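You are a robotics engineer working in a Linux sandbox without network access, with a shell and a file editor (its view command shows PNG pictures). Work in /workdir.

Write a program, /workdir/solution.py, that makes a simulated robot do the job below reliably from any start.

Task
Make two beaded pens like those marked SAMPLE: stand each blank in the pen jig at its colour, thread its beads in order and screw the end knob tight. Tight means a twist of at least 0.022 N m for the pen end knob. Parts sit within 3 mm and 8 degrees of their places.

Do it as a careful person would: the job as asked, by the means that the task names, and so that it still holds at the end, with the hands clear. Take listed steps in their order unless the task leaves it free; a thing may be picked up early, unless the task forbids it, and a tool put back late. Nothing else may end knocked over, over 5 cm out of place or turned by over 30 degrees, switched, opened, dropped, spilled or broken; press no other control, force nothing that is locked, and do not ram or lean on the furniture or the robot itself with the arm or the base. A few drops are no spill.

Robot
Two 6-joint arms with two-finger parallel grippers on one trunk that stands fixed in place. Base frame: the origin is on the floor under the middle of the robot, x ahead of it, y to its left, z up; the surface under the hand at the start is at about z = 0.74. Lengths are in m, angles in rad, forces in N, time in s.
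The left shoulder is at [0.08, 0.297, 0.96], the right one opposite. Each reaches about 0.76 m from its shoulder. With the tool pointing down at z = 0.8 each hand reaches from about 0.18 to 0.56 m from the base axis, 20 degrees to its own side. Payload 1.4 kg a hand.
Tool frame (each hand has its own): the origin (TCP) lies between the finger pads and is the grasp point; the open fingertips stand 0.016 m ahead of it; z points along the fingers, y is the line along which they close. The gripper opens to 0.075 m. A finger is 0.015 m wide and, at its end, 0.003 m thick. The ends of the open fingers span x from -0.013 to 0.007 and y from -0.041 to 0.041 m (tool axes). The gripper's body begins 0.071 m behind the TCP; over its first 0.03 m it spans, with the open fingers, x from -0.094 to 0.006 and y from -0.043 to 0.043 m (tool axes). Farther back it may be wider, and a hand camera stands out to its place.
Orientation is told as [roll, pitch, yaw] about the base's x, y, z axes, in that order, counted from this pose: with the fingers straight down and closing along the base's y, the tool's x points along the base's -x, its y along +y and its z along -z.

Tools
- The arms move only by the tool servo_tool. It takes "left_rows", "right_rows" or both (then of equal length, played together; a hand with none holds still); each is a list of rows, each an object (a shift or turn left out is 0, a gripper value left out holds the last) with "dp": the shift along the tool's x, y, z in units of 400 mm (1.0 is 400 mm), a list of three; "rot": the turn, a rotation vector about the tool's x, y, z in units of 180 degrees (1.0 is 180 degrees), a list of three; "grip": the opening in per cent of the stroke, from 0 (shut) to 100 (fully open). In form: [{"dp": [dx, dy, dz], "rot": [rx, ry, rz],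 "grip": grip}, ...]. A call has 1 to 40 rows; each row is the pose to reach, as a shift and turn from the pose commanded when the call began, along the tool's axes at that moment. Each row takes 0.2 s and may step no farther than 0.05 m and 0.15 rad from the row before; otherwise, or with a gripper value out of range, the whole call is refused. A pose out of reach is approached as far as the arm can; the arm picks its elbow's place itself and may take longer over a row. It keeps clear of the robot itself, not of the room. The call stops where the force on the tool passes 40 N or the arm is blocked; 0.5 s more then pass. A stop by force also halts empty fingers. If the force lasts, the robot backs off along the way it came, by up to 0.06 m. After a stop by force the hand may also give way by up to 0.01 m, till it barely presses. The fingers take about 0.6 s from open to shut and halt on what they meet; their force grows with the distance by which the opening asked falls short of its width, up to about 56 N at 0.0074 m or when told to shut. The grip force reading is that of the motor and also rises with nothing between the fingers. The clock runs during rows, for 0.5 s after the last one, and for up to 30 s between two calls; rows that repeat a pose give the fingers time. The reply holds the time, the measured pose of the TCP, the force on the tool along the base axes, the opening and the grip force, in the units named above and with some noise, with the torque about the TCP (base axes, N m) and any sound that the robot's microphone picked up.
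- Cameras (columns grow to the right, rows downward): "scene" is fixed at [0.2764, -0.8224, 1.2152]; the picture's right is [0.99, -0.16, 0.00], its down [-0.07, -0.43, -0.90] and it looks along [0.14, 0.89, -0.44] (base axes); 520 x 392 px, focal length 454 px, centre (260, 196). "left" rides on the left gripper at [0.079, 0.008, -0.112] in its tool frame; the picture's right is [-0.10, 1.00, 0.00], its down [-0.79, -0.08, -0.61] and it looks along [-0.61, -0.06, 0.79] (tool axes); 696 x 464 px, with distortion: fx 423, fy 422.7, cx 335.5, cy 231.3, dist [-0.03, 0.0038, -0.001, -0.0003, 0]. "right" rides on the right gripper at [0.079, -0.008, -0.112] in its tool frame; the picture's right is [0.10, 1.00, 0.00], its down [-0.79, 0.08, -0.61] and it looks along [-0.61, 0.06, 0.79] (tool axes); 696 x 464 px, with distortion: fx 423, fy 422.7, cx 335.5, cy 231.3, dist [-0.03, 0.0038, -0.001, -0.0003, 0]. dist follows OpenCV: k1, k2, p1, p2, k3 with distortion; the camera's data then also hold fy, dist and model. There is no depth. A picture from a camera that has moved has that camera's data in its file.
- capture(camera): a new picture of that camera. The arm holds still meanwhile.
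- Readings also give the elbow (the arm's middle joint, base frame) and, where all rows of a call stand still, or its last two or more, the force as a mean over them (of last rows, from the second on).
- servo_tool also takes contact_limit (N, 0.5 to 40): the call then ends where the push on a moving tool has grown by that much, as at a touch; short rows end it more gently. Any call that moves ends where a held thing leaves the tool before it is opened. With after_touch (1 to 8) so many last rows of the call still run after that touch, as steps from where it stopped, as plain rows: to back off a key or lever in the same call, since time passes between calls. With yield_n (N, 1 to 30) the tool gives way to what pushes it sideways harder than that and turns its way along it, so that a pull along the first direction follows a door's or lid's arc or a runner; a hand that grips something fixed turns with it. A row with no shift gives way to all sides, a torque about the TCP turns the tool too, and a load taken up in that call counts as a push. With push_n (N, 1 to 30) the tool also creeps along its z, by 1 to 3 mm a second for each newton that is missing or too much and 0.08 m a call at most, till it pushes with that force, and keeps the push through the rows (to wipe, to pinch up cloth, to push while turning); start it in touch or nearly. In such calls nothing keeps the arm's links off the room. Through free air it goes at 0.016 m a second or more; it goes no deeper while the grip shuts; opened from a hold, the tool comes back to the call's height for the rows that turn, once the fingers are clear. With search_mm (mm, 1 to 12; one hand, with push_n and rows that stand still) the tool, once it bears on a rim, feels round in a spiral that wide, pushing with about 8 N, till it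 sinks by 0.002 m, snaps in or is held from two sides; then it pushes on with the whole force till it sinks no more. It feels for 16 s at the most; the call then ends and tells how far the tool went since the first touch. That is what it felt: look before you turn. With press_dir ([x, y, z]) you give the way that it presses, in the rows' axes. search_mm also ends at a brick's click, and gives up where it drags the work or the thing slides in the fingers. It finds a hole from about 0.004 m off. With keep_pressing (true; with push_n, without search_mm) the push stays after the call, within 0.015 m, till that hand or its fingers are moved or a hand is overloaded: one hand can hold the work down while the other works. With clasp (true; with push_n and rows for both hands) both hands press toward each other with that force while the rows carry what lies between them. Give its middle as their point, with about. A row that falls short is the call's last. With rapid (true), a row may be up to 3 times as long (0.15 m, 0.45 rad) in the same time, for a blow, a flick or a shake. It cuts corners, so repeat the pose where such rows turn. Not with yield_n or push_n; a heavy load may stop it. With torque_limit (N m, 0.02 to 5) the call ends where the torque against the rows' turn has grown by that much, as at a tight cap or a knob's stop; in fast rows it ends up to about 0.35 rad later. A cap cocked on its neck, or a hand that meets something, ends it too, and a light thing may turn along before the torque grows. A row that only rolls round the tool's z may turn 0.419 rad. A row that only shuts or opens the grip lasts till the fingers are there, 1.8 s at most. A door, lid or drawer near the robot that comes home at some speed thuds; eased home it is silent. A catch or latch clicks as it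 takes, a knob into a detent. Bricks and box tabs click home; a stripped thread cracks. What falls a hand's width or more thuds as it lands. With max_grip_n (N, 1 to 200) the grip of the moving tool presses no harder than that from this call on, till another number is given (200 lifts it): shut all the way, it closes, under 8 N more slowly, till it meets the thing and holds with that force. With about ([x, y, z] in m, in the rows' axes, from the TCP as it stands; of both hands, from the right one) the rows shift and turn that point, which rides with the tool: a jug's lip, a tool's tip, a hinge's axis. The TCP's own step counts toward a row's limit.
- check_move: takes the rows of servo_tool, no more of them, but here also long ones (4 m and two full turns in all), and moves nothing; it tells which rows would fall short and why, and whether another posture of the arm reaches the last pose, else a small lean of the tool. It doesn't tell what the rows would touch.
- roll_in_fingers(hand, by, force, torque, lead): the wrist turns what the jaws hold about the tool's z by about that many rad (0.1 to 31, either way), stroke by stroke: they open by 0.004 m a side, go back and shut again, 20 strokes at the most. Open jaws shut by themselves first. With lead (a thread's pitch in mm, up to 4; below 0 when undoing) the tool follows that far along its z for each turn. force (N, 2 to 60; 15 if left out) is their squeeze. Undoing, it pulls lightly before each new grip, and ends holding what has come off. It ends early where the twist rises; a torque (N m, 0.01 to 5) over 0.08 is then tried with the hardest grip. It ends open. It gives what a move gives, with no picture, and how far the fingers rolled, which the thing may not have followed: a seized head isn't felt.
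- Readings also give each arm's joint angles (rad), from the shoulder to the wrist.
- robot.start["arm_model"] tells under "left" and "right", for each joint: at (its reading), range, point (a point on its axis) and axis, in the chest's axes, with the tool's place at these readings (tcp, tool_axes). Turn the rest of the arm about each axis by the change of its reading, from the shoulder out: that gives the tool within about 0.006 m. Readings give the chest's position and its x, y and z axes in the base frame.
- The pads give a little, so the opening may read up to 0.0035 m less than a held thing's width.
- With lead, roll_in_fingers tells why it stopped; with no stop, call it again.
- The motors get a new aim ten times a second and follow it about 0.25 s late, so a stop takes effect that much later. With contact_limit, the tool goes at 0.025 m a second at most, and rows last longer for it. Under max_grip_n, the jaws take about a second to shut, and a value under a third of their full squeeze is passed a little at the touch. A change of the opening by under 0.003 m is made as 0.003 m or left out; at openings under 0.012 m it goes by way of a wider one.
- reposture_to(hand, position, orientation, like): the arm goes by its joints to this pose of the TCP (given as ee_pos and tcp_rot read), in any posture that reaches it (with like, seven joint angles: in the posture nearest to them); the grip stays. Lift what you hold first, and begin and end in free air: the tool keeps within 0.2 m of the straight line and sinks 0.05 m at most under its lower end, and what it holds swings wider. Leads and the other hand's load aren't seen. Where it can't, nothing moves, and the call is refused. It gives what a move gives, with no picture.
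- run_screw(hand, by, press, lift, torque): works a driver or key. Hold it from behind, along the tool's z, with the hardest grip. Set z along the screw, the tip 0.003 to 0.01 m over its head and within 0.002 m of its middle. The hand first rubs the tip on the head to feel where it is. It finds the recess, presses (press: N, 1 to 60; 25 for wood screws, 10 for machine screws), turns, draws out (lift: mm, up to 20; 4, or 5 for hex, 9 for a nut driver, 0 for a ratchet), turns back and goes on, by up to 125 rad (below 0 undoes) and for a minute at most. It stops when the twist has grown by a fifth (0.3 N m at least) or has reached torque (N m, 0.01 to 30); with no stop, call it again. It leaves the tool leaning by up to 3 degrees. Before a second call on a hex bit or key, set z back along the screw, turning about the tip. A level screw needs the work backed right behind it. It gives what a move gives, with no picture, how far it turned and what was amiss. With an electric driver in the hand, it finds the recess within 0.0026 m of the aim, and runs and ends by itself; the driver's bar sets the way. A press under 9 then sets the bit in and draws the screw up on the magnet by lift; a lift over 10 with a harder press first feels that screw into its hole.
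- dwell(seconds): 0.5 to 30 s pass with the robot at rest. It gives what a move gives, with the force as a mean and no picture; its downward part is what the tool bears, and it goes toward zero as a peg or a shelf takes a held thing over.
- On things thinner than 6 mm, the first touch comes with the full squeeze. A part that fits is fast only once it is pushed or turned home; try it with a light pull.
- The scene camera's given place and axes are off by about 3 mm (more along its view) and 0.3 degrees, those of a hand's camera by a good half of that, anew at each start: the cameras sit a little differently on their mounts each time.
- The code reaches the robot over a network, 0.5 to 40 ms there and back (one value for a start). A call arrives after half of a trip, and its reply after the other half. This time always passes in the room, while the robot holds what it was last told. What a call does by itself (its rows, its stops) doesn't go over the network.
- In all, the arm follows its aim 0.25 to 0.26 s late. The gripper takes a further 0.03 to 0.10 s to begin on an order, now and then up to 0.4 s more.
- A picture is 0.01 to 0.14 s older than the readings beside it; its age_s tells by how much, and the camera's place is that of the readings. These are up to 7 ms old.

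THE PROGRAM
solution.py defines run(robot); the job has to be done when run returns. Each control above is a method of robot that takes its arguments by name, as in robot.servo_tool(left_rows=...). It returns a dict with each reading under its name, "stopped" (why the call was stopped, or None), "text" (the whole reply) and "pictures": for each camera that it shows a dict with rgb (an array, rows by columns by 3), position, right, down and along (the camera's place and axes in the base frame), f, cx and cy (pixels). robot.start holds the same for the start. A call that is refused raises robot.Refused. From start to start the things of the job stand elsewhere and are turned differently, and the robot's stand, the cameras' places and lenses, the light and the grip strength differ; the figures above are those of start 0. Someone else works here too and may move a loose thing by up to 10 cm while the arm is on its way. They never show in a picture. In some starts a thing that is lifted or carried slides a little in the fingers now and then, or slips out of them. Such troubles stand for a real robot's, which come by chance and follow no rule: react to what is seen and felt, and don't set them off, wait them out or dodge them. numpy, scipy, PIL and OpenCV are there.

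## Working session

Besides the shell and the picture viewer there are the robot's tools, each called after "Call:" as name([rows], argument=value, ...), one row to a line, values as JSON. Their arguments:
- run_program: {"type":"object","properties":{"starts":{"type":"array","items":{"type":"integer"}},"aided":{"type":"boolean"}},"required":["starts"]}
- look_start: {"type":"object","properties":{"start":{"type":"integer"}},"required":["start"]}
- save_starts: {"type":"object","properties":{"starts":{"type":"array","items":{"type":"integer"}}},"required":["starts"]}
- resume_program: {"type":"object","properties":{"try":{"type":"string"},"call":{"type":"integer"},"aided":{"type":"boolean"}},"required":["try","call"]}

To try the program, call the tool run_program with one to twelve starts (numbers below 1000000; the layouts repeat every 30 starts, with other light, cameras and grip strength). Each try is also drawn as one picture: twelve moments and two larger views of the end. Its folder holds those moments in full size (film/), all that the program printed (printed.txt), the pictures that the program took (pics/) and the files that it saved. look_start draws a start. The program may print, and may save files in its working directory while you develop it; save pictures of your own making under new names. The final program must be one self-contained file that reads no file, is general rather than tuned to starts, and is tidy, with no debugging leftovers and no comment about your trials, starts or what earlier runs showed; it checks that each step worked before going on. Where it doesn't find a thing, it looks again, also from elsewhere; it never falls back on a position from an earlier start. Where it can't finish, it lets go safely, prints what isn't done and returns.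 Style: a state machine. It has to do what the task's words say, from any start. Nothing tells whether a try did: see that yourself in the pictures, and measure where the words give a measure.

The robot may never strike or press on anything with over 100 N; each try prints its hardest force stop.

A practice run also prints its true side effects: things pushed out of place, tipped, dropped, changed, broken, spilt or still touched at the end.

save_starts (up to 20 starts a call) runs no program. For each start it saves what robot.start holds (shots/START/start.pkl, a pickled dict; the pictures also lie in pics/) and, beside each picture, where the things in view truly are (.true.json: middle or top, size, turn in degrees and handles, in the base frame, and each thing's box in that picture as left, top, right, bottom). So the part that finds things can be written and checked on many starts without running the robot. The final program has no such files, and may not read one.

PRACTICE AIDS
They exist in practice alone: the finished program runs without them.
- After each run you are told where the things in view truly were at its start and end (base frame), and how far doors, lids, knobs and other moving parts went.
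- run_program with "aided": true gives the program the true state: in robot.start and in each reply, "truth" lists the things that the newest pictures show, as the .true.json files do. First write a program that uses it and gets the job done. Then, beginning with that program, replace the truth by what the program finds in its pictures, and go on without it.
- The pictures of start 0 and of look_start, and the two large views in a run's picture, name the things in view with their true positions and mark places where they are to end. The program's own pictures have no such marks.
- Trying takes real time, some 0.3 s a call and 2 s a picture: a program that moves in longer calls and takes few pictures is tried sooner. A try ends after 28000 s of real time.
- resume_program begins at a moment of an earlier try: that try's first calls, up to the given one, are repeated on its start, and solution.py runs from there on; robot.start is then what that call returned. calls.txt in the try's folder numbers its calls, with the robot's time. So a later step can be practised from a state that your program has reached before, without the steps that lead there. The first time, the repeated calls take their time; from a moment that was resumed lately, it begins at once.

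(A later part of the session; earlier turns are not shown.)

View /workdir/runs/089_start212/film.png

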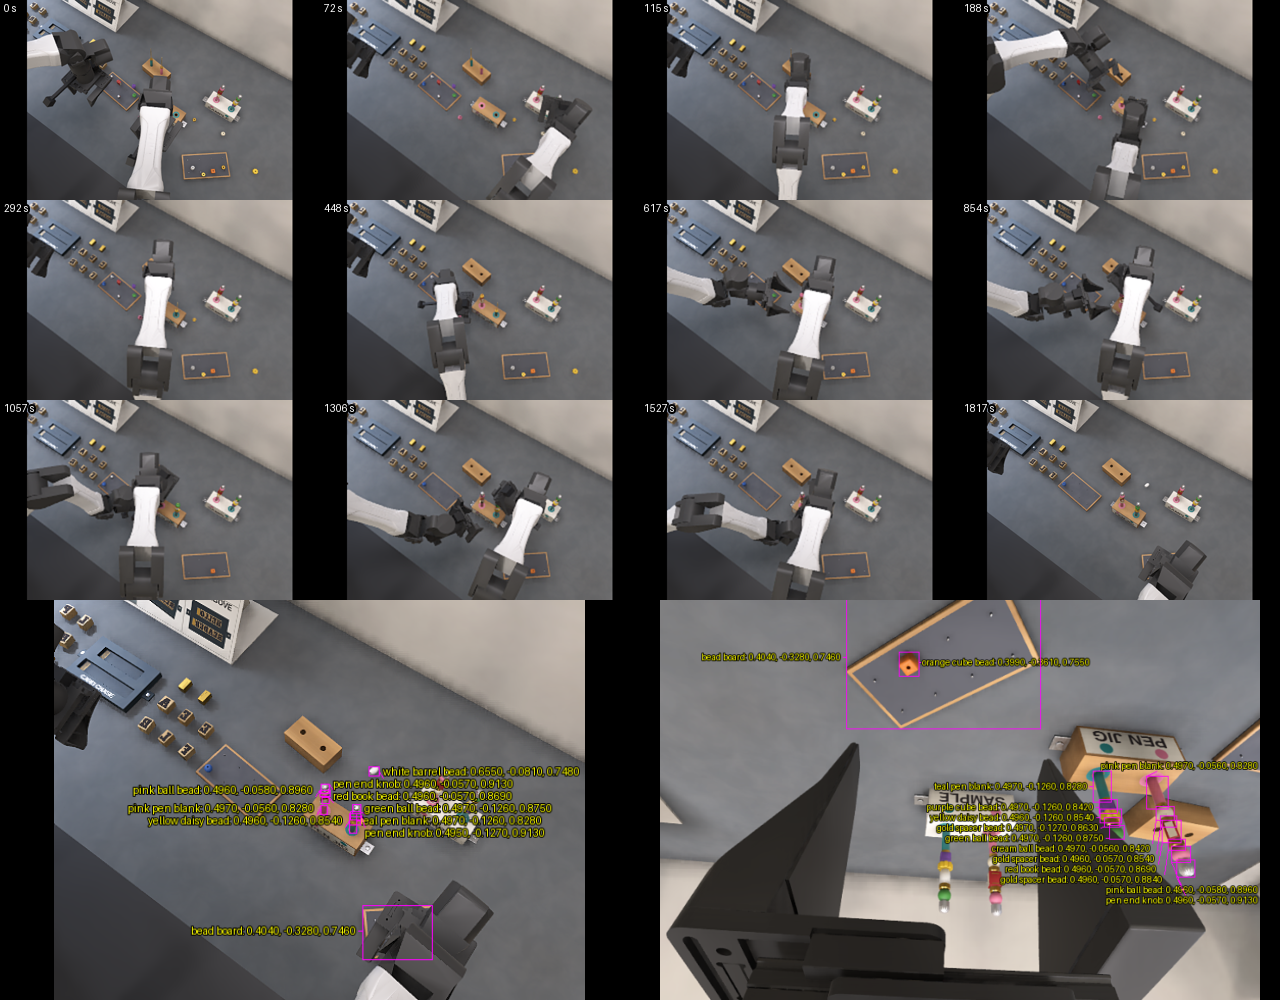

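```bash
cd /workdir && cat src/80_job.py 2>/dev/null || ls src
```

```text
# ---------------------------------------------------------------- the job

PATIENCE = 5            # setbacks of one step before its pen is given up
SQUEEZE = 18.0
ROD_SLOPES = (-8, 3, 14, 26)        # degrees, at which the rod's tip is best watched
NUDGES = np.array([0, 0, 1.2, -1.2, 2.4, -2.4]) * MM        # how far ahead of the rod to aim, one try after the other
PLAY = 1.5 * MM         # a bead that stands farther off the rod's axis is jammed
TWIST = 0.045           # N m at which a stroke on the knob ends; tight is 0.022


class State(enum.Enum):
    SURVEY = 'survey'
    CHOOSE = 'choose'
    INSPECT = 'inspect'
    SEARCH = 'search'
    PICK = 'pick'
    SET_DOWN = 'set_down'
    STAND = 'stand'
    THREAD = 'thread'
    START_KNOB = 'start_knob'
    TEST_KNOB = 'test_knob'
    REVIEW = 'review'
    STRAIGHTEN = 'straighten'
    TIGHTEN = 'tighten'
    RECOVER = 'recover'
    FINISH = 'finish'
    DONE = 'done'


class Job:
    """The state machine. Each state is a method that returns the next state or raises a Setback."""

    def __init__(self, robot):
        self.rig = Rig(robot)
        self.scene = Scene()
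        self.planner = Planner(self.rig, self.scene)
        self.state = State.SURVEY
        self.recipes = {}       # what each sample bears, from the collar up
        self.tight = set()
        self.finished = set()   # the tight pens that have had their last review
        self.jams = {}          # for each reviewed pen, how far its jammed beads stand off the rod
        self.squeezes = collections.Counter()
        self.setbacks = collections.Counter()
        self.step = None        # the pen in work, and how many parts it has; -1 before its blank stands
        self.part = None        # the loose part that is to be picked
        self.hand = None
        self.held = None        # the part in that hand: its pose in tool axes, the end that goes first at -z
        self.facing = None      # the tool's axes for bringing it to the jig
        self.exits = {}         # the shift that takes a hand out of a narrow place
        self.tours = 0
        self.searched = False   # the nooks have been looked into since the last survey
        self.errands = []       # parts that have to be moved away from the jig while it is empty, each with its step
        self.retried = False    # the held part has had its second go at the jig
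        self.misses = 0         # how often the held knob has missed the thread
        self.seated = None      # the tool's pose with the held knob on the rod, while the pen may hang on it

    def advance(self):
        try:
            self.state = getattr(self, self.state.value)()
        except (Setback, self.rig.robot.Refused) as trouble:
            print(f'{self.state.value}: {trouble}')
            self.setbacks[self.step] += 1
            hopeless = self.setbacks[self.step] > PATIENCE + 2 or self.setbacks[None] >= PATIENCE
            self.state = State.FINISH if hopeless else State.RECOVER

    # ------------------------------------------------------------ states

    def survey(self):
        """Look the table over with both hands; the first time, also calibrate and read the samples."""
        rig, scene = self.rig, self.scene
        views = self.tour()
        if not self.recipes:
            calibrate(rig.hands, views)
            scene.find_fixtures(views)
        scene.find_loose(views)
        self.searched = False
        if not self.recipes:
            self.recipes = {name: scene.read_sample(name, self.look_at(origin + 0.075 * UP, (10, 22), (0.2, 0.25, 0.3)) + views)
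                            + [KNOB] for name, origin in scene.samples.items()}
        steps = {kind: (name, recipe.index(kind)) for name, recipe in self.recipes.items() for kind in recipe}
        self.errands = [(part, steps[part.kind]) for part in scene.parts
                        if not scene.pens and part.kind in steps and self.setbacks[steps[part.kind]] < 2
                        and self.planner.hemmed_in(part, steps[part.kind][0], self.recipes)]
        return State.CHOOSE

    def choose(self):
        """After the errands both blanks come first, then all beads, then the knobs."""
        self.part = None
        if self.errands:
            self.part, self.step = self.errands.pop()
            return State.INSPECT
        steps = [(name, self.scene.progress(name)) for name in BLANKS if name not in self.finished]
        steps = [step for step in steps if self.setbacks[step] < PATIENCE]
        if not steps:
            return State.FINISH

        def urgency(step):
            left = len(self.recipes[step[0]]) - step[1]
            return step[1] >= 0, left <= 1, self.setbacks[step], left

        self.step = min(steps, key=urgency)
        return State.REVIEW if self.step[1] == len(self.recipes[self.step[0]]) else State.INSPECT

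    def inspect(self):
        """Look closely at the likeliest part till one proves to be of the wanted kind."""
        scene, kind = self.scene, self.wanted
        group = LOOKALIKES if kind in LOOKALIKES else (kind,)
        guesses = [part for part in scene.parts if part.kind is kind or part.kind in group and not part.checked]
        if not guesses:
            if self.setbacks[self.step] and not (self.searched or kind.blank):
                return State.SEARCH
            raise Setback(f'no {kind.name} is in view')
        guess = max(guesses, key=lambda part: (part.kind is kind, part is self.part,
                                               part.quality + 0.5 * ((part.kind in PALE) == (kind in PALE))))
        focus, views = guess.pose.p + 0.02 * UP * (kind.blank and guess.upright), []
        for count in (2, 4):
            views = self.look_at(focus, (40, 28, 55, 70, 82), (0.17, 0.2, 0.24, 0.3), count, views)
            fits = [scene.locate_blank(guess, views)] if kind.blank else [scene.locate(k, guess.pose.p, views) for k in group]
            found = sorted(filter(None, fits), key=lambda part: -part.claim - 0.1 * (part.kind is guess.kind))
            if found and found[0].upright and all(rival.claim < found[0].claim - 0.2 for rival in found[1:]):
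                break
        scene.parts.remove(guess)
        if not found:
            if guess.quality > 1.0:
                raise Setback(f'the {guess.kind.name} is no longer where it was')
            return State.INSPECT
        self.part = found[0]
        self.part.checked = True
        scene.parts.append(self.part)
        if self.part.kind is not kind:
            return State.INSPECT
        errand = not (kind.blank or self.name in scene.pens)
        return State.CHOOSE if errand and not self.planner.hemmed_in(self.part, self.name, self.recipes) else State.PICK

    def search(self):
        """Look for the wanted part on and around the blocks, till it shows clearly."""
        scene, kind, found = self.scene, self.wanted, []
        for places in scene.nooks(kind):
            with contextlib.suppress(NoView):
                views = self.look_at(places.mean(0), (55, 40, 70, 82), (0.2, 0.24, 0.3))
                found += distinct(scene.locate(kind, place, views) for place in places)
            if any(part.quality > 1.25 for part in found):
                break
        scene.parts += distinct(found)
        self.searched = True
        return State.INSPECT

    def pick(self):
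        rig, scene, part = self.rig, self.scene, self.part
        grasp, entry = self.approach(part)
        hand = self.hand = grasp.hand
        hold = Pose(np.zeros(3), part.pose.R).inverse() @ grasp.pose
        views = [rig.look(hand.name)]
        solids, height = scene.tall_solids(part), scene.seat(part)[2]
        self.exits[hand] = entry
        rig.settle(hand, (follow_loose(part, views, solids, height) @ hold).shifted(0.022 * UP), 0.0015, 0.008, 1)
        views.append(rig.look(hand.name))
        part.pose = follow_loose(part, views, solids, height)
        rise = 0.0
        for _ in range(3):
            for _ in range(3):
                goal = rig.settle(hand, (part.pose @ hold).shifted(rise * UP), 0.0008, 0.012, 4)
                views.append(rig.look(hand.name))
                aimed, part.pose = part.pose, follow_loose(part, views, solids, height)
                if norm(part.pose.p - aimed.p) < 0.002:
                    break
            surplus = (hand.pose.apply(GRIP) - goal.apply(GRIP))[2]
            if surplus > 0.0012:
                rig.glide(hand, hand.aim.shifted(-surplus * UP), step=0.002)
            rig.relax(hand)
            rig.grip(hand, 0, max_grip_n=SQUEEZE)
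            excess = hand.gap + 0.8 * MM - grasp.width
            outward = (hand.pose.local(part.pose.p) - hold.inverse().p)[::2].max() * (not part.kind.blank)
            if abs(excess) < 0.0018 and outward < 0.0045 + 0.5 * rise + 0.0005 * self.setbacks[self.step]:
                break
            rig.grip(hand, grasp.gap)
            rise += 0.002 * (excess > 0.0018)       # something low was caught as well
            views.clear()
        else:
            raise Setback(f'the fingers did not close on the {part.kind.name} as expected')
        scene.parts.remove(part)
        seat = squared_up(part.kind, hand.pose.inverse() @ part.pose)
        self.take(Part(part.kind, Pose(seat.p, seat.R @ rot_x(math.pi * (grasp.end > 0)))))
        self.exits[hand] = lift_of(part) * UP
        self.withdraw(hand)
        self.retried, self.misses = False, 0
        self.check_hold([rig.look(hand.name)])
        return self.onward()

    def set_down(self):
        """Rest the held part on the table, to be grasped anew."""
        rig, hand = self.rig, self.hand
        pose, placed = self.planner.set_down(hand, self.held, self.name)
        self.park(rig.other(hand))
        self.go(hand, pose.shifted(0.04 * UP))
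        rig.settle(hand, pose.shifted(0.007 * UP), 0.002, tries=2)
        self.exits[hand] = 0.05 * UP
        rig.glide(hand, hand.aim.shifted(-0.009 * UP), step=0.002)
        self.let_go()
        self.scene.parts.append(placed)
        self.setbacks[self.step] += 0.5
        return State.CHOOSE

    def stand(self):
        """Stand the held blank in the jig."""
        rig, scene, hand, name = self.rig, self.scene, self.hand, self.name
        hole = scene.holes[name]
        depth = JIG_TOP - STANDING - BLANK_FOOT
        posts = self.bring(hole, depth, hole + 0.035 * UP, (25, 38))
        for height in (0.01, 0.007, 0.007):
            rig.settle(hand, self.hover(hole, height), 0.001, tries=4)
            side = self.watch(posts)[1]
            hole = find_marks([RINGS[name]], scene.holes[name], [side], [self.outline], across(side, hole)).pose.p
            if norm((self.foot - hole)[:2]) < 0.002 and angle_between(hand.pose.R @ self.held.axis, UP) < 2.5 * DEG:
                break
        self.exits[hand] = 0.07 * UP
        rig.glide(hand, self.sunk(hole, depth + 0.003), step=0.004, contact_limit=22)
        if hole[2] - self.foot[2] < depth - 0.015:
            raise Setback(f'the {name} blank did not go into the jig')
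        scene.pens[name] = []
        self.exits[hand] = -BACK_OFF * ahead(self.facing) + 0.01 * UP
        self.let_go()
        return self.check_pen()

    def thread(self):
        """Put the held bead on the rod, take it well down and let it slide the rest of the way."""
        rig, hand = self.rig, self.hand
        tip = self.scene.on_axis(self.name, TIP)
        posts = self.bring(tip, self.descent, tip, ROD_SLOPES)
        for attempt, nudge in enumerate(NUDGES):
            if attempt % 2:
                any(posts)      # watch from another side, if there is one
            tip = self.line_up(self.find_rod(tip, posts), posts, nudge * ahead(self.facing))
            if rig.glide(hand, self.sunk(tip, 0.0075), step=0.002):
                raise Setback(f'the {hand.name} hand was stopped at the rod')
            seen, quality = self.see_tip(tip, self.watch(posts, threaded=True), 0.005)
            if quality > 0.4 and tip[2] - self.foot[2] > 0.004 and norm((self.foot - seen)[:2]) < 0.0022:
                break
            rig.glide(hand, self.hover(tip, 0.022), step=0.005)
        else:
            raise Setback(f'the {self.held.kind.name} does not go on the rod')
        self.exits[hand] = 0.05 * UP
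        rig.glide(hand, self.sunk(tip, self.descent), step=0.004)
        self.scene.pens[self.name].append(self.held.kind)
        self.exits[hand] = -BACK_OFF * ahead(self.facing) + 0.01 * UP
        self.let_go()
        return self.check_pen()

    def start_knob(self):
        """Set the held knob on the rod and give it a first turn."""
        rig, hand = self.rig, self.hand
        tip = self.scene.on_axis(self.name, TIP)
        posts = self.bring(tip, self.descent, tip, ROD_SLOPES)
        self.ease_on(self.find_rod(tip, posts), posts, NUDGES[self.misses % len(NUDGES)] * ahead(self.facing))
        rig.glide(hand, self.seated, step=0.002)
        self.park(rig.other(hand))
        centre = (hand.pose @ self.held.pose).p
        yaws = headings_from(hand, hand.aim, centre, Space(self.scene.tall_solids(self.name)), self.planner.resting(hand))
        rig.send({hand: [hand.joints_for(hand.aim.turned(rot_z(yaw), centre), 0) for yaw in yaws]})
        self.seated = hand.aim
        return State.TEST_KNOB

    def test_knob(self):
        """Lift the knob a little: if it has taken the thread, the pen comes along, and the knob can be let go."""
        rig, hand, beads = self.rig, self.hand, self.scene.pens[self.name]

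        def find_bead(*places):
            view = rig.look(hand.name)
            fits = [find_marks(beads[-1:], place, [view], [self.outline], across(view, place)) for place in places]
            return view, max(fits, key=lambda fit: fit.quality).pose.p

        rig.glide(hand, self.seated, step=0.002)
        low, (_, left) = hand.pose, find_bead(self.foot - (beads[-1].height / 2 + 0.004) * UP)
        for _ in range(6):
            if hand.pose.p[2] < low.p[2] + 0.006:
                rig.glide(hand, hand.aim.shifted(0.004 * UP), step=0.002)
        lifted = hand.pose.apply(low.local(left))
        view, seen = find_bead(lifted, left)
        from_lifted, from_left = norm(view.project(np.array([lifted, left])) - view.project(seen))
        if lifted[2] - left[2] > 0.004 and from_left < from_lifted:
            self.seated, self.misses = None, self.misses + 1
            if self.misses % len(NUDGES):
                return State.START_KNOB
            raise Setback('the knob does not take the thread')
        rig.glide(hand, self.seated, step=0.002)
        self.exits[hand], thuds = 0.035 * UP, rig.thuds
        beads.append(KNOB)
        self.let_go()
        if rig.thuds > thuds:
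            beads.pop()
            raise Setback('the knob fell off the rod')
        return State.CHOOSE

    def review(self):
        """Before the knob is tightened and after, see from the side that no bead is jammed off the rod's axis."""
< truncated lines 298-403 >
...           return State.SET_DOWN if spent else self.onward()
        if self.step and KNOB not in self.scene.pens.get(self.name, [KNOB]):
            self.take_stock()
        return State.SURVEY

    def finish(self):
        """Put down what is still held and take the hands away."""
        for _ in range(3):
            for hand in self.rig.hands:
                with contextlib.suppress(Setback, self.rig.robot.Refused):
                    if self.seated:
                        self.test_knob()
                    self.park(hand)
                    if self.held and hand is self.hand:
                        self.set_down()
        return State.DONE

    def report(self):
        for name in BLANKS:
            if name not in self.scene.pens:
                print(f'Not done: the {name} blank does not stand in the jig.')
            elif name not in self.tight:
                missing = ', '.join(kind.name for kind in self.recipes[name][len(self.scene.pens[name]):])
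                print(f'Not done: the {name} pen ' + (f'lacks {missing}.' if missing else 'is not screwed tight.'))
            elif self.jams.get(name):
                print(f'Not done: a bead of the {name} pen sits askew.')
            else:
                print(f'The {name} pen is done.')

    # ------------------------------------------------------------ moving

    @property
    def name(self):
        return self.step[0]

    @property
    def wanted(self):
        name, count = self.step
        return BLANKS[name] if count < 0 else self.recipes[name][count]

    def onward(self):
        """The state that comes next for the held part."""
        kind = self.held.kind
        self.facing = self.planner.facing(self.hand, self.held, self.name)
        if self.facing is None or not (kind.blank or self.name in self.scene.pens):
            return State.SET_DOWN
        return State.STAND if kind.blank else State.START_KNOB if kind is KNOB else State.THREAD

    def withdraw(self, hand):
        if hand in self.exits:
            shift = self.exits.pop(hand)
            poses = (hand.aim.shifted(share * shift) for share in np.linspace(0, 1, 8)[1:])
            poses = list(itertools.takewhile(lambda pose: hand.joints_for(pose, 0.01) is not None, poses))
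            stopped = poses and self.rig.glide(hand, *poses)
            if stopped:
                raise Setback(f'the {hand.name} hand was stopped: {stopped}')

    def travel(self, hand, q, gap=None):
        self.withdraw(hand)
        self.rig.anchor(hand)
        if norm(q - hand.told) > 0.002 and not self.rig.travel(hand, q, self.scene.space(), gap):
            raise Setback(f'no free way for the {hand.name} hand')

    def go(self, hand, pose, gap=None):
        self.travel(hand, hand.reach(pose), gap)

    def park(self, hand):
        self.travel(hand, hand.rest)
        self.rig.anchor(hand)

    def approach(self, part):
        """Bring open fingers near a part for the best grasp that the arms may reach; after setbacks, for another one.

        Returns the grasp and the shift that is left."""
        rig, grasps = self.rig, self.planner.grasps(part, self.name)
        tried = list(itertools.islice(grasps, int(self.setbacks[self.step] / 2)))
        for grasp in itertools.chain(itertools.islice(grasps, 6), tried):
            hand, pose = grasp.hand, grasp.pose.shifted(part.pose.p)
            entry = 0.025 * UP - 0.05 * ahead(pose.R) if part.kind.blank and part.upright else 0.05 * UP
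            self.park(rig.other(hand))
            self.withdraw(hand)
            rig.anchor(hand)
            if rig.travel(hand, hand.reach(pose.shifted(entry)), self.scene.space(), grasp.gap) and rig.allows(hand, [hand.reach(pose)]):
                return grasp, entry
        raise Setback(f'the fingers cannot get at the {part.kind.name}')

    def take(self, part):
        """Note what the working hand holds."""
        self.held, self.seated = part, None
        if part is None:
            self.hand.load = np.zeros((0, 4))
        elif part.kind.blank:
            self.hand.load = np.array([(*part.pose.apply(z * UP), 0.006) for z in np.arange(BLANK_FOOT + 0.005, BLANK_TIP, 0.009)])
        else:
            self.hand.load = np.array([(*part.pose.p, norm(part.kind.points).max())])

    def let_go(self):
        self.rig.grip(self.hand, self.hand.gap + 0.015)
        self.take(None)
        self.withdraw(self.hand)

    def hold_barrel(self, hand, hold):
        """Grip the pen's barrel, feeling for the depth at which the fingers reach it but miss the beads."""
        rig, blank = self.rig, BLANKS[self.name]
        origin, forward = self.scene.on_axis(self.name, STANDING), ahead(hold.R)
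        entry = 0.01 * UP - BACK_OFF * forward
        self.go(hand, hold.shifted(entry), 0.036)
        seen = find_marks([stub(blank)], origin, [rig.look(hand.name)], free=hold.R * [0, 1, 0]).pose.p
        hold = hold.shifted(seen - origin)
        self.exits[hand] = entry
        rig.glide(hand, hold.shifted(0.008 * UP), step=0.006)
        for _ in range(4):
            rig.settle(hand, hold, 0.001, 0.008, 3)
            rig.grip(hand, 0, max_grip_n=22)
            surplus = hand.gap + MM - 2 * blank.radius
            if abs(surplus) < 0.0012:
                return
            rig.grip(hand, 0.036)
            hold = hold.shifted(-math.copysign(0.003, surplus) * forward)
        raise Setback(f'the fingers did not close on the {self.name} barrel')

    # ------------------------------------------------------------ looking

    def tour(self):
        """Pictures from both hands along the survey poses, turned a little differently each round."""
        rig = self.rig
        if self.tours:
            for hand in rig.hands:
                self.park(hand)
        turn = (0, 6, -6)[self.tours % 3]
        self.tours += 1

        def stop(hand, index):
            x, y, z, yaw, pitch, roll = SURVEY[(index + 7 * (hand is rig.right)) % len(SURVEY)]
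            return hand.solve(Pose(np.array([x, y * hand.side, z]),
                                   attitude(*np.radians([(yaw + turn) * hand.side, pitch, roll * hand.side]))))

        views = []
        rig.move_together({rig.left: stop(rig.left, 0)}, {rig.left: FULL_GAP})
        for index in range(len(SURVEY)):
            if rig.move_together({hand: stop(hand, index) for hand in rig.hands}, dict.fromkeys(rig.hands, FULL_GAP)):
                raise Setback('a hand was stopped while looking round')
            views += [rig.look(hand.name) for hand in rig.hands]
        return views

    def look_at(self, point, slopes, ranges, count=2, views=()):
        """Pictures of a point from different sides, at these slopes (degrees) and ranges; the first of each is best."""
        rig = self.rig
        views = list(views)

        def merit(sight, reach):
            apart = min([angle_between(sight, point - view.camera.p) for view in views] + [1.2])
            return apart - 4 * reach - 0.8 * abs(math.asin(-sight[2]) - slopes[0] * DEG) if apart > 0.25 else None

        for hand in sorted(rig.hands, key=lambda hand: -hand.side * point[1]):
            self.park(rig.other(hand))
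            self.withdraw(hand)
            while len(views) < count:
                posts = rig.viewpoints(hand, point, self.scene.space(), merit, ranges, np.radians(slopes))
                if not any(self.visit(hand, posts)):
                    break
                views.append(rig.look(hand.name))
            if len(views) == count:
                break
        if not views:
            raise NoView('there is no place to look from')
        return views

    def visit(self, hand, posts):
        """Take a hand to one after the other of these viewpoints, skipping those near an earlier one; yields whether it got there."""
        self.rig.anchor(hand)
        tried = []
        for q in itertools.islice(posts, 300):
            eye = (hand.pose_at(q) @ hand.mount).p
            if len(tried) < 12 and all(norm(eye - old) > (0.07 if reached else 0.02) for old, reached in tried):
                tried.append((eye, self.rig.travel(hand, q, self.scene.space(), FULL_GAP, detours=0)))
                yield tried[-1][1]

    def check_hold(self, views, threaded=False):
        if self.hand.gap < 0.002 or follow_held(self.held, self.hand, views, threaded).quality < 0.6 * self.held.kind.least:
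            raise Setback(f'the {self.held.kind.name} is not held as it should be')

    def check_pen(self):
        """See with both hands that the last part is where it belongs."""
        views = [self.rig.look(hand.name) for hand in self.rig.hands]
        if not self.scene.shows_part(self.name, self.step[1], views):
            self.take_stock()
            if self.scene.progress(self.name) <= self.step[1]:
                raise Setback(f'the {self.wanted.name} is not on its place')
        return State.CHOOSE

    def take_stock(self):
        """Look closely at the pen in work and strike out what it does not bear."""
        scene, name = self.scene, self.name
        views = self.look_at(scene.on_axis(name, scene.stack_top(name) - 0.01), (12, 25), (0.19, 0.23, 0.28), 3)
        while name in scene.pens and scene.shows_part(name, len(scene.pens[name]) - 1, views) is False:
            if scene.pens[name]:
                scene.pens[name].pop()
            else:
                del scene.pens[name]

    # ------------------------------------------------------------ lining up

    @property
    def lead(self):
        """The end of the held part that goes first, in tool axes."""
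        kind = self.held.kind
        return self.held.pose.apply((BLANK_FOOT if kind.blank else -kind.height / 2) * UP)

    @property
    def foot(self):
        return self.hand.pose.apply(self.lead)

    @property
    def descent(self):
        """How far the hand takes a part down the rod."""
        return min(0.025, TIP - self.scene.stack_top(self.name) - 0.002)

    @property
    def outline(self):
        return (self.hand.pose @ self.held.pose).apply(self.held.kind.points)

    def hover(self, spot, height):
        """The tool pose at which the held part stands upright this high over a spot."""
        R = swing(self.facing @ self.held.axis, UP) @ self.facing
        return Pose(spot + height * UP - R @ self.lead, R)

    def sunk(self, spot, depth):
        """The aim that takes the held part straight down to this depth below a spot."""
        return self.hand.aim.shifted((spot[2] - self.foot[2] - depth) * UP)

    def bring(self, spot, depth, focus, slopes):
        """Carry the held part over a spot and set the other hand to watch it go down by depth. Returns further posts."""
        rig, hand = self.rig, self.hand
        self.go(hand, self.hover(spot, 0.028))
        self.exits[hand] = 0.03 * UP
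        tool = self.hover(spot, 0)
        outline = (tool @ self.held.pose).apply(self.held.kind.points)
        others = [hole for name, hole in self.scene.holes.items() if name != self.name] + list(self.scene.samples.values())

        def merit(sight, reach):
            finger = tool.apply(finger_corners(hand.gap, -np.sign(sight @ tool.R[:, 1]), 0, 2))
            sideways = np.cross(unit(level(sight)), UP)
            return (2.5 * min(share_in_view(outline, finger, sight), 0.6) + 2 * min(abs(sideways @ ahead(tool.R)), 0.75)
                    + 25 * min(0.025, *(abs(sideways @ (pen - spot)) for pen in others)) - 5 * reach)

        work = [tool.shifted(rise * UP - back * ahead(tool.R))
                for rise, back in ((0, 0), (0.028, 0), (-depth, 0), (0.01 - depth, BACK_OFF))]
        posts = rig.viewpoints(rig.other(hand), focus, self.scene.space(), merit, (0.2, 0.24, 0.28, 0.34), np.radians(slopes), work)
        posts = (reached and rig.allows(hand, list(map(hand.reach, work))) for reached in self.visit(rig.other(hand), posts))
        if not any(posts):
            raise Setback('there is no place to watch from')
        return posts

    def watch(self, posts, threaded=False):
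        """The working hand's picture and the watching hand's, which has to show the fingertips; both correct the held part's pose."""
        rig, hand = self.rig, self.hand
        while True:
            own, side = rig.look(hand.name), rig.look(rig.other(hand).name)
            if side.inside(side.project(hand.pose.p), 20) and register(side, hand, self.outline):
                self.check_hold([own, side], threaded)
                return [own, side]
            if not any(posts):
                raise Setback(f'the {hand.name} hand is not seen from the side')

    def see_tip(self, tip, views, reach, rise=0.0):
        marks = rod_marks(self.scene.pens[self.name], TIP - self.scene.stack_top(self.name))
        return find_tip(marks, tip, views, self.outline, reach, rise)

    def find_rod(self, tip, posts):
        """Hold the part well over the place where the rod's tip should be. Returns where it is seen."""
        self.rig.settle(self.hand, self.hover(tip, 0.013), 0.002, 0.008, 2)
        for spare in (2, 1, 0):
            seen, quality = self.see_tip(level(tip) + TIP * UP, self.watch(posts), 0.011, 0.006)
            if quality > 0.85 or not (spare and any(posts)):
                break
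        if quality < 0.6:
            raise Setback(f'the rod of the {self.name} pen is not seen')
        return seen

    def follow_tip(self, tip, posts):
        views = self.watch(posts)
        sightings = (self.see_tip(tip, views, reach) for reach in (0.003, 0.011))
        return next((seen for seen, quality in sightings if quality > 0.6), tip)

    def line_up(self, tip, posts, aside):
        """Bring the held bead just over the rod, but for a shift aside. Returns where the rod's tip is seen."""
        for _ in range(3):
            self.rig.settle(self.hand, self.hover(tip + aside, 0.0035), 0.0005)
            tip = self.follow_tip(tip, posts)
            if norm((self.foot - tip - aside)[:2]) < 0.0009:
                break
        return tip

    def ease_on(self, tip, posts, aside):
        """Lower the held knob on the rod in small steps, starting over wherever it strays while it is still clear.

        A knob that takes the thread off centre jerks the pen, which can jam a bead."""
        rig, hand = self.rig, self.hand
        for leeway in np.linspace(0.55, 1.1, 10) * MM:
            rig.settle(hand, self.hover(tip + aside, 0.008), 0.0004, spare=0.003)
            tip = self.follow_tip(tip, posts)
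            self.seated = self.sunk(tip, 0.0055)
            for q in rig.line(hand, hand.aim, self.seated, MM):
                miss = self.foot - tip - aside
                if miss[2] < 0.001:
                    return
                if 0.0022 < miss[2] < 0.005 and norm(miss[:2]) > leeway:
                    break
                rig.send({hand: [q]})
            else:
                return


def run(robot):
    job = Job(robot)
    while job.state is not State.DONE:
        job.advance()
    job.report()
```

```bash
cd /workdir && sed -n 296,405p src/80_job.py
```

```text
        """Before the knob is tightened and after, see from the side that no bead is jammed off the rod's axis."""
        scene, name = self.scene, self.name
        views = self.look_at(scene.on_axis(name, TIP - STACK / 2), (12, 25), (0.19, 0.23, 0.28), 4)
        self.jams[name] = {index: skew for index, skew in find_skews(scene, name, views).items() if norm(skew) > PLAY}
        if self.jams[name] and self.squeezes[name] < PATIENCE:
            return State.STRAIGHTEN
        if name not in self.tight:
            return State.TIGHTEN
        self.finished.add(name)
        return State.CHOOSE

    def straighten(self):
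        """Squeeze a jammed bead back in line: one pad bears on the bead, the other on the part above it."""
        rig, scene, name = self.rig, self.scene, self.name
        index, skew = max(self.jams[name].items(), key=lambda jam: norm(jam[1]))
        bead, centre = scene.pens[name][index], scene.middle(name, index)
        print(f'The {bead.name} of the {name} pen stands {norm(skew) / MM:.1f} mm off the rod.')
        self.squeezes[name] += 1
        hand, R = self.planner.squeezing(name, centre, skew)
        entry = 0.02 * UP - BACK_OFF * ahead(R)
        self.park(rig.other(hand))
        self.go(hand, holding(centre + entry, R), 0.04)
        self.exits[hand] = entry
        view = rig.look(hand.name)
        centre = find_marks([bead], centre, [view], free=across(view, centre), reach=0.011).pose.p
        rig.glide(hand, holding(centre + 0.008 * UP, R), step=0.006)
        rig.settle(hand, holding(centre, R), 0.001, 0.006, 3)
        rig.relax(hand)
        rig.grip(hand, 0, max_grip_n=40)
        rig.note(rig.robot.dwell(seconds=2))
        rig.grip(hand, 0.04)
        return State.REVIEW

    def tighten(self):
        """One hand holds the barrel while the other turns the knob, stroke by stroke, till the twist ends two strokes."""
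        rig, scene, name = self.rig, self.scene, self.name
        hand, pitch, first, last, hold = self.planner.screwing(name)
        self.park(hand)
        self.hold_barrel(rig.other(hand), hold)
        top = scene.pens[name][-2]
        marks = [lowered(top, 0.011 + top.height / 2), KNOB]
        centre = scene.on_axis(name, scene.stack_top(name, -1) + 0.011)
        centres = np.array([centre, centre])        # of the knob, as the hand finds it at the end and at the start of its stroke

        def arc(start, end, rise, aside=0.0):
            yaws = np.linspace(start, end, math.ceil(abs(end - start) / YAW_STEP) + 1)
            points = np.transpose([np.interp(yaws, (last, first), column) for column in centres.T])
            return [hand.reach(holding(point + [0, aside, rise], attitude(yaw, pitch))) for yaw, point in zip(yaws, points)]

        def allowed(end):
            """The end of the stroke, drawn in to where the robot still lets the arms come."""
            paths = [arc(middle, end, rise, -0.006 * hand.side) for rise in (0, 0.03)]
            count = min(rig.playable(hand, path) for path in paths) - int(self.setbacks[self.step])
            return middle + (end - middle) * max(count - 1, 0) / (len(paths[0]) - 1)

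        middle = (first + last) / 2
        self.go(hand, holding(centre + 0.03 * UP, attitude(middle, pitch)), 0.028)
        self.exits[hand] = 0.035 * UP
        first, last = allowed(first), allowed(last)
        if first - last < 0.4:
            raise Setback(f'no room to turn the knob of the {name} pen')
        points, sights = [], []
        for start, end in ((middle, last), (last, first)):
            if rig.send({hand: arc(start, end, 0.03) + arc(end, end, 0.02)}):
                raise Setback(f'the {hand.name} hand was stopped over the knob')
            view = rig.look(hand.name)
            fit = find_marks(marks, centre, [view], free=across(view, centre), reach=0.011)
            points.append(fit.pose.p if fit.quality > 0.5 else centre)
            sights.append(points[-1] - view.camera.p)
        centres[:] = meeting(np.array(points), sights, centre)
        yaw, turned, stops = first, 0.0, 0
        while stops < 2:
            if turned > 24 * math.pi or rig.other(hand).gap < BLANKS[name].radius:
                raise Setback(f'the knob of the {name} pen does not get tight')
            rig.send({hand: arc(yaw, first, 0.005) + arc(first, first, 0.003) + arc(first, first, 0.001)})
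            rig.grip(hand, 0, max_grip_n=SQUEEZE)
            if abs(hand.gap + 0.5 * MM - 2 * KNOB.radius) > 0.002:
                if hand.gap < 0.005 and not turned and self.setbacks[self.step]:
                    scene.pens[name].pop()
                rig.grip(hand, 0.028)
                raise Setback(f'the fingers did not close on the knob of the {name} pen')
            stopped = rig.send({hand: arc(first, last, 0.001)[1:]}, torque_limit=TWIST)
            yaw = first + wrap(heading(ahead(hand.aim.R)) - first)
            rig.grip(hand, 0.028)
            turned += max(first - yaw, 0.5)
            stops = stops + 1 if stopped and 'torque' in stopped and first - yaw < 0.7 * (first - last) else 0
        self.withdraw(hand)
        self.park(hand)
        rig.grip(rig.other(hand), 0.04)
        self.tight.add(name)
        return State.REVIEW

    def recover(self):
        """Get the hands free, see what the pen in work still bears, and look the table over again."""
        rig = self.rig
        if self.held and self.hand.gap < 0.002:
            self.take(None)
        if self.seated:
            return State.TEST_KNOB
        for hand in rig.hands:
            if not (self.held and hand is self.hand) and hand.gap < 0.022:
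                rig.grip(hand, 0.034)
        for hand in rig.hands:
            self.withdraw(hand)
        if self.held:
            spent, self.retried = self.retried, self.setbacks[self.step] > 2 or not self.held.kind.blank
            return State.SET_DOWN if spent else self.onward()
        if self.step and KNOB not in self.scene.pens.get(self.name, [KNOB]):
            self.take_stock()
        return State.SURVEY
```

```bash
cd /workdir && grep -n "def shows_part" -A45 src/60_scene.py; grep -n "def find_skews" -B2 -A60 src/*.py | cut -d- -f2- | head -90; cat tmp/q9.py; cat dev/pc.py
```

```text
394:    def shows_part(self, name, index, views):
395-        """Whether the pictures show a pen's part, or at -1 its barrel, where it belongs; None if they cannot tell.
396-
397-        A bead counts as missing only where the bare rod shows in its place."""
398-        if index < 0:
399-            kind, point = stub(BLANKS[name]), self.on_axis(name, STANDING)
400-        else:
401-            kind, point = self.pens[name][index], self.middle(name, index)
402-        patches = patches_of(kind, point, views, self.tall_solids(name))
403-        if not patches:
404-            return None
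405-        pose = Pose(point, NO_TURN)
406-        shown = bool(forgiving(patches, track(patches, pose, 0.006, (0, 0, 1.0 * kind.square), 0.1)).quality > kind.least)
407-        if shown or index < 0:
408-            return shown
409-        patches = patches_of(rod_piece(MM - kind.height / 2, kind.height / 2 - MM), point, views, self.tall_solids(name))
410-        return False if patches and forgiving(patches, track(patches, pose, 0.006, trust=0.1, free=SIDEWAYS)).quality > 0.7 else None
411-
116-
117-
src/75_look.py:118:def find_skews(scene, name, views):
119-    """How far the round beads of a pen stand off its axis, by their places in the stack; only of those that show twice."""
120-    parts = {-1: (stub(BLANKS[name]), scene.on_axis(name, STANDING))}
121-    parts.update((index, (kind, scene.middle(name, index))) for index, kind in enumerate(scene.pens[name]))
122-    sightings = collections.defaultdict(list)
123-    for view in views:
124-        side, shown = unit(np.cross(scene.holes[name] - view.camera.p, UP)), {}
125-        for index, (kind, point) in parts.items():
126-            patches = patches_of(kind, point, [view], scene.tall_solids(name), margin=0.014)
127-            fit = patches and track(patches, Pose(point, NO_TURN), 0.01, (0, 0, 1.0 * kind.square), 0.06, across(view, point))
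128-            if fit and fit.quality > 0.55:
129-                shown[index] = (point + kind.middle)[2], side @ (fit.pose.p - point)
130-        if len(shown) >= 4:
131-            for index, miss in zip(shown, off_line(*np.transpose(list(shown.values())))):
132-                sightings[index].append(np.r_[side, miss])
133-    skews = {}
134-    for index, kind in enumerate(scene.pens[name][:-1]):
135-        if len(sightings[index]) >= 2 and not kind.square:
136-            sides, misses = np.split(np.array(sightings[index]), [3], axis=1)
137-            skews[index] = np.linalg.solve(sides.T @ sides + 0.1 * np.eye(3), sides.T @ misses[:, 0])
138-    return skews
139-
140-
141-def rod_marks(beads, free):
142-    """What shows of a pen near the rod's tip, as kinds with their origin at that tip."""
143-    marks = [rod_piece(-length, 0, cut=(-1,)) for length in (min(free, 0.03), 0.005)]
144-    return marks + [lowered(kind, free + kind.height / 2) for kind in beads[-1:] if free < 0.012]
145-
146-
147-def find_tip(marks, tip, views, in_front, reach, rise):
148-    """The rod's tip, within reach beside and rise above or below a point, and how well the last view shows the rod there."""
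149-    beyond = rod_piece(0.0015, 0.006)
150-    patches = [[Patch(view, Pose(tip, NO_TURN), kind, view.cover(1) | view.mask([in_front], 2), reach + 0.006)
151-                for kind in [beyond] + marks] for view in views]
152-
153-    def doubt(positions, rotations):
154-        goes_on = np.mean([np.maximum(own[0].match(positions, rotations)[0], 0) for own in patches], 0)
155-        return 0.4 * goes_on + 0.0006 / reach * np.log1p((norm(positions - tip) / (3 * MM)) ** 2 / 2)
156-
157-    guesses = [pose for high in np.arange(-rise, rise + MM, 2 * MM) for pose in scatter(tip + high * UP, reach, MM)]
158-    pose = fit_pose([patch for own in patches for patch in own[1:]], guesses, np.diag([MM, MM, min(rise, MM)]), doubt=doubt).pose
159-    score, seen = np.mean([patch.match(pose.p[None], pose.R[None]) for patch in patches[-1][1:]], 0)
160-    return pose.p, score[0] / max(seen[0], 0.35)
161-
162-
163-def find_marks(marks, point, views, in_front=(), free=np.eye(3), reach=0.007):
164-    """Fit upright shapes that share one origin near a point; in_front are the corners of what may hide them."""
165-    prior = Pose(point, NO_TURN)
166-    patches = []
167-    for view in views:
168-        hidden = view.cover(1) | view.mask(in_front, 2)
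169-        patches += [Patch(view, prior, kind, hidden, max(reach, 0.007) + 0.004) for kind in marks]
170-    return track(patches, prior, reach, trust=0.0006 / reach, free=free)
import glob,json,numpy as np,sys
run=glob.glob(f'/workdir/runs/{sys.argv[1]}*')[0]
caps=[int(l.split()[0]) for l in open(run+'/calls.txt') if 'capture' in l]
fs=sorted(glob.glob(run+'/pics/*.png'),key=lambda f:int(f.split('/')[-1].split('_')[0]))[3:];print(len(caps),len(fs))
for P in sys.argv[2:]:
    P=np.array(P.split(','),float)/1e3;o=[]
    for c,f in zip(caps,fs):
        j=json.load(open(f[:-4]+'.json'));d=P-j['position'];z=d@j['along']
        if 0<z<.26 and np.hypot(d@j['right'],d@j['down'])<.025: o.append(c)
    print(P,o)
import sys,cv2,numpy as np,glob,json
# pc.py run cols x,y,z halfsize calls... crops about a point, untraced run
run=glob.glob(f'/workdir/runs/{sys.argv[1]}*')[0];cols=int(sys.argv[2]);P=np.array(sys.argv[3].split(','),float)/1e3;h=float(sys.argv[4])/1e3;ims=[]
caps=[int(l.split()[0]) for l in open(run+'/calls.txt') if 'capture' in l]
fs=sorted(glob.glob(run+'/pics/*.png'),key=lambda f:int(f.split('/')[-1].split('_')[0]))[3:];F=dict(zip(caps,fs))
for a in sys.argv[5:]:
    lo,hi=(a.split('-')*2)[:2]
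    for c in caps:
        if int(lo)<=c<=int(hi):
            j=json.load(open(F[c][:-4]+'.json'));d=P-j['position'];z=d@j['along'];p=np.array([d@j['right'],d@j['down']])/z*j['f']+[j['cx'],j['cy']]
            g=np.stack(np.meshgrid(np.linspace(1,-1,300),np.linspace(1,-1,300)),-1)*h/z*j['f']+p
            im=cv2.remap(cv2.imread(F[c]),g.astype(np.float32),None,cv2.INTER_CUBIC)
            cv2.putText(im,f'{c} {F[c].split("_")[-1][0]}',(4,16),0,.55,(0,255,255),1);ims.append(im)
while len(ims)%cols: ims.append(ims[0]*0)
cv2.imwrite('/workdir/tmp/a.png',np.vstack([np.hstack(ims[i:i+cols]) for i in range(0,len(ims),cols)]))
```

```bash
cd /workdir && python tmp/q9.py 089_start212 497,-126,912 365,-292,758; grep -n -i "thud" runs/089_start212/calls.txt | head; sed -n 1,3p runs/089_start212/calls.txt; grep -n "max_grip" runs/089_start212/calls.txt | cut -c1-100 | head -30
```

```text
279 279
[ 0.497 -0.126  0.912] [48, 57, 145, 453, 471, 532, 538, 576, 582, 621, 624, 630, 672, 678, 1008, 1019, 1022, 1028, 1195, 1204]
[ 0.365 -0.292  0.758] [543, 546, 555]
1 2.2 s servo_tool
2 3.5 s servo_tool
3 3.5 s capture
```

```bash
cd /workdir && python dev/pc.py 089_start212 6 497,-126,895 55 560-600; sed -n 555,600p runs/089_start212/calls.txt | tr '\n' ';'
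```

```text
555 657.0 s capture;556 658.0 s servo_tool;557 659.8 s servo_tool;558 661.7 s servo_tool;559 661.7 s capture;560 661.9 s check_move;561 664.6 s servo_tool;562 665.0 s check_move;563 668.8 s servo_tool;564 668.8 s check_move;565 670.1 s servo_tool;566 670.2 s capture;567 670.2 s capture;568 672.2 s servo_tool;569 673.6 s servo_tool;570 674.9 s servo_tool;571 676.3 s servo_tool;572 677.6 s servo_tool;573 677.6 s capture;574 677.7 s capture;575 679.6 s servo_tool;576 679.6 s capture;577 679.7 s capture;578 681.6 s servo_tool;579 682.6 s servo_tool;580 684.5 s servo_tool;581 684.5 s capture;582 684.6 s capture;583 684.8 s check_move;584 688.5 s servo_tool;585 688.9 s check_move;586 691.2 s servo_tool;587 691.2 s capture;588 691.6 s check_move;589 695.9 s servo_tool;590 696.0 s capture;591 697.8 s check_move;592 699.8 s servo_tool;593 699.8 s check_move;594 699.9 s capture;595 701.3 s servo_tool;596 701.4 s capture;597 702.9 s servo_tool;598 704.2 s servo_tool;599 704.2 s capture;600 705.3 s servo_tool;
```

View /workdir/tmp/a.png

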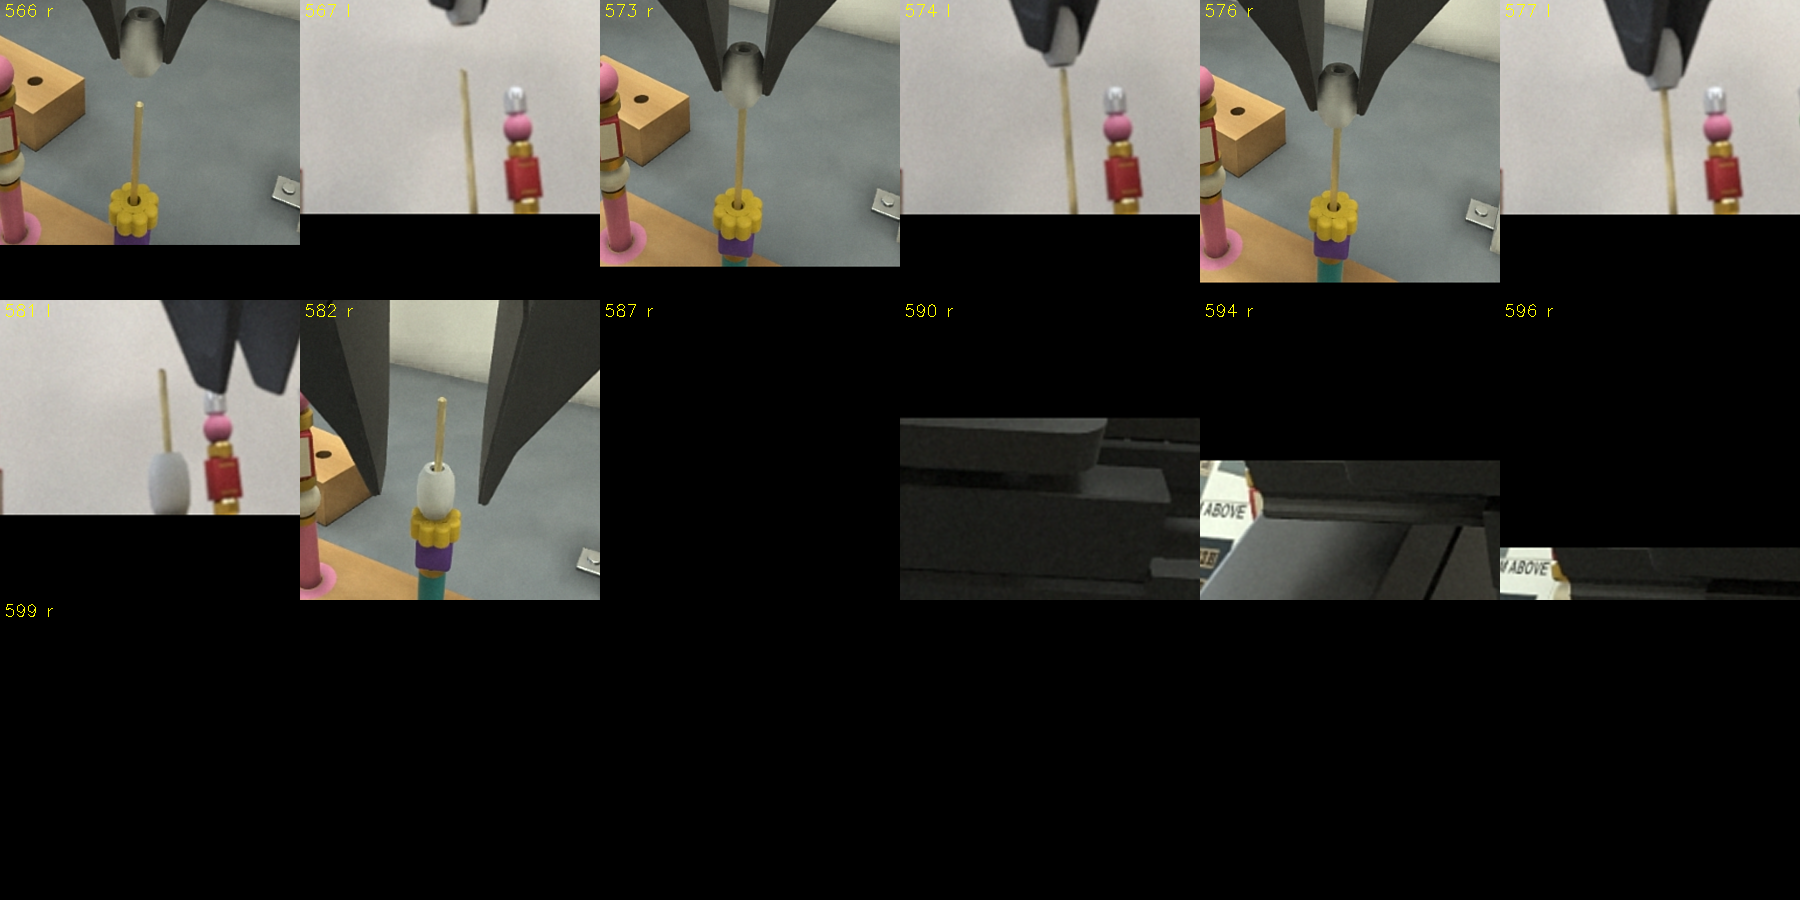

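```bash
cd /workdir && python dev/pc.py 089_start212 6 497,-126,885 55 612-631 660-680
```

```text
(no output)
```

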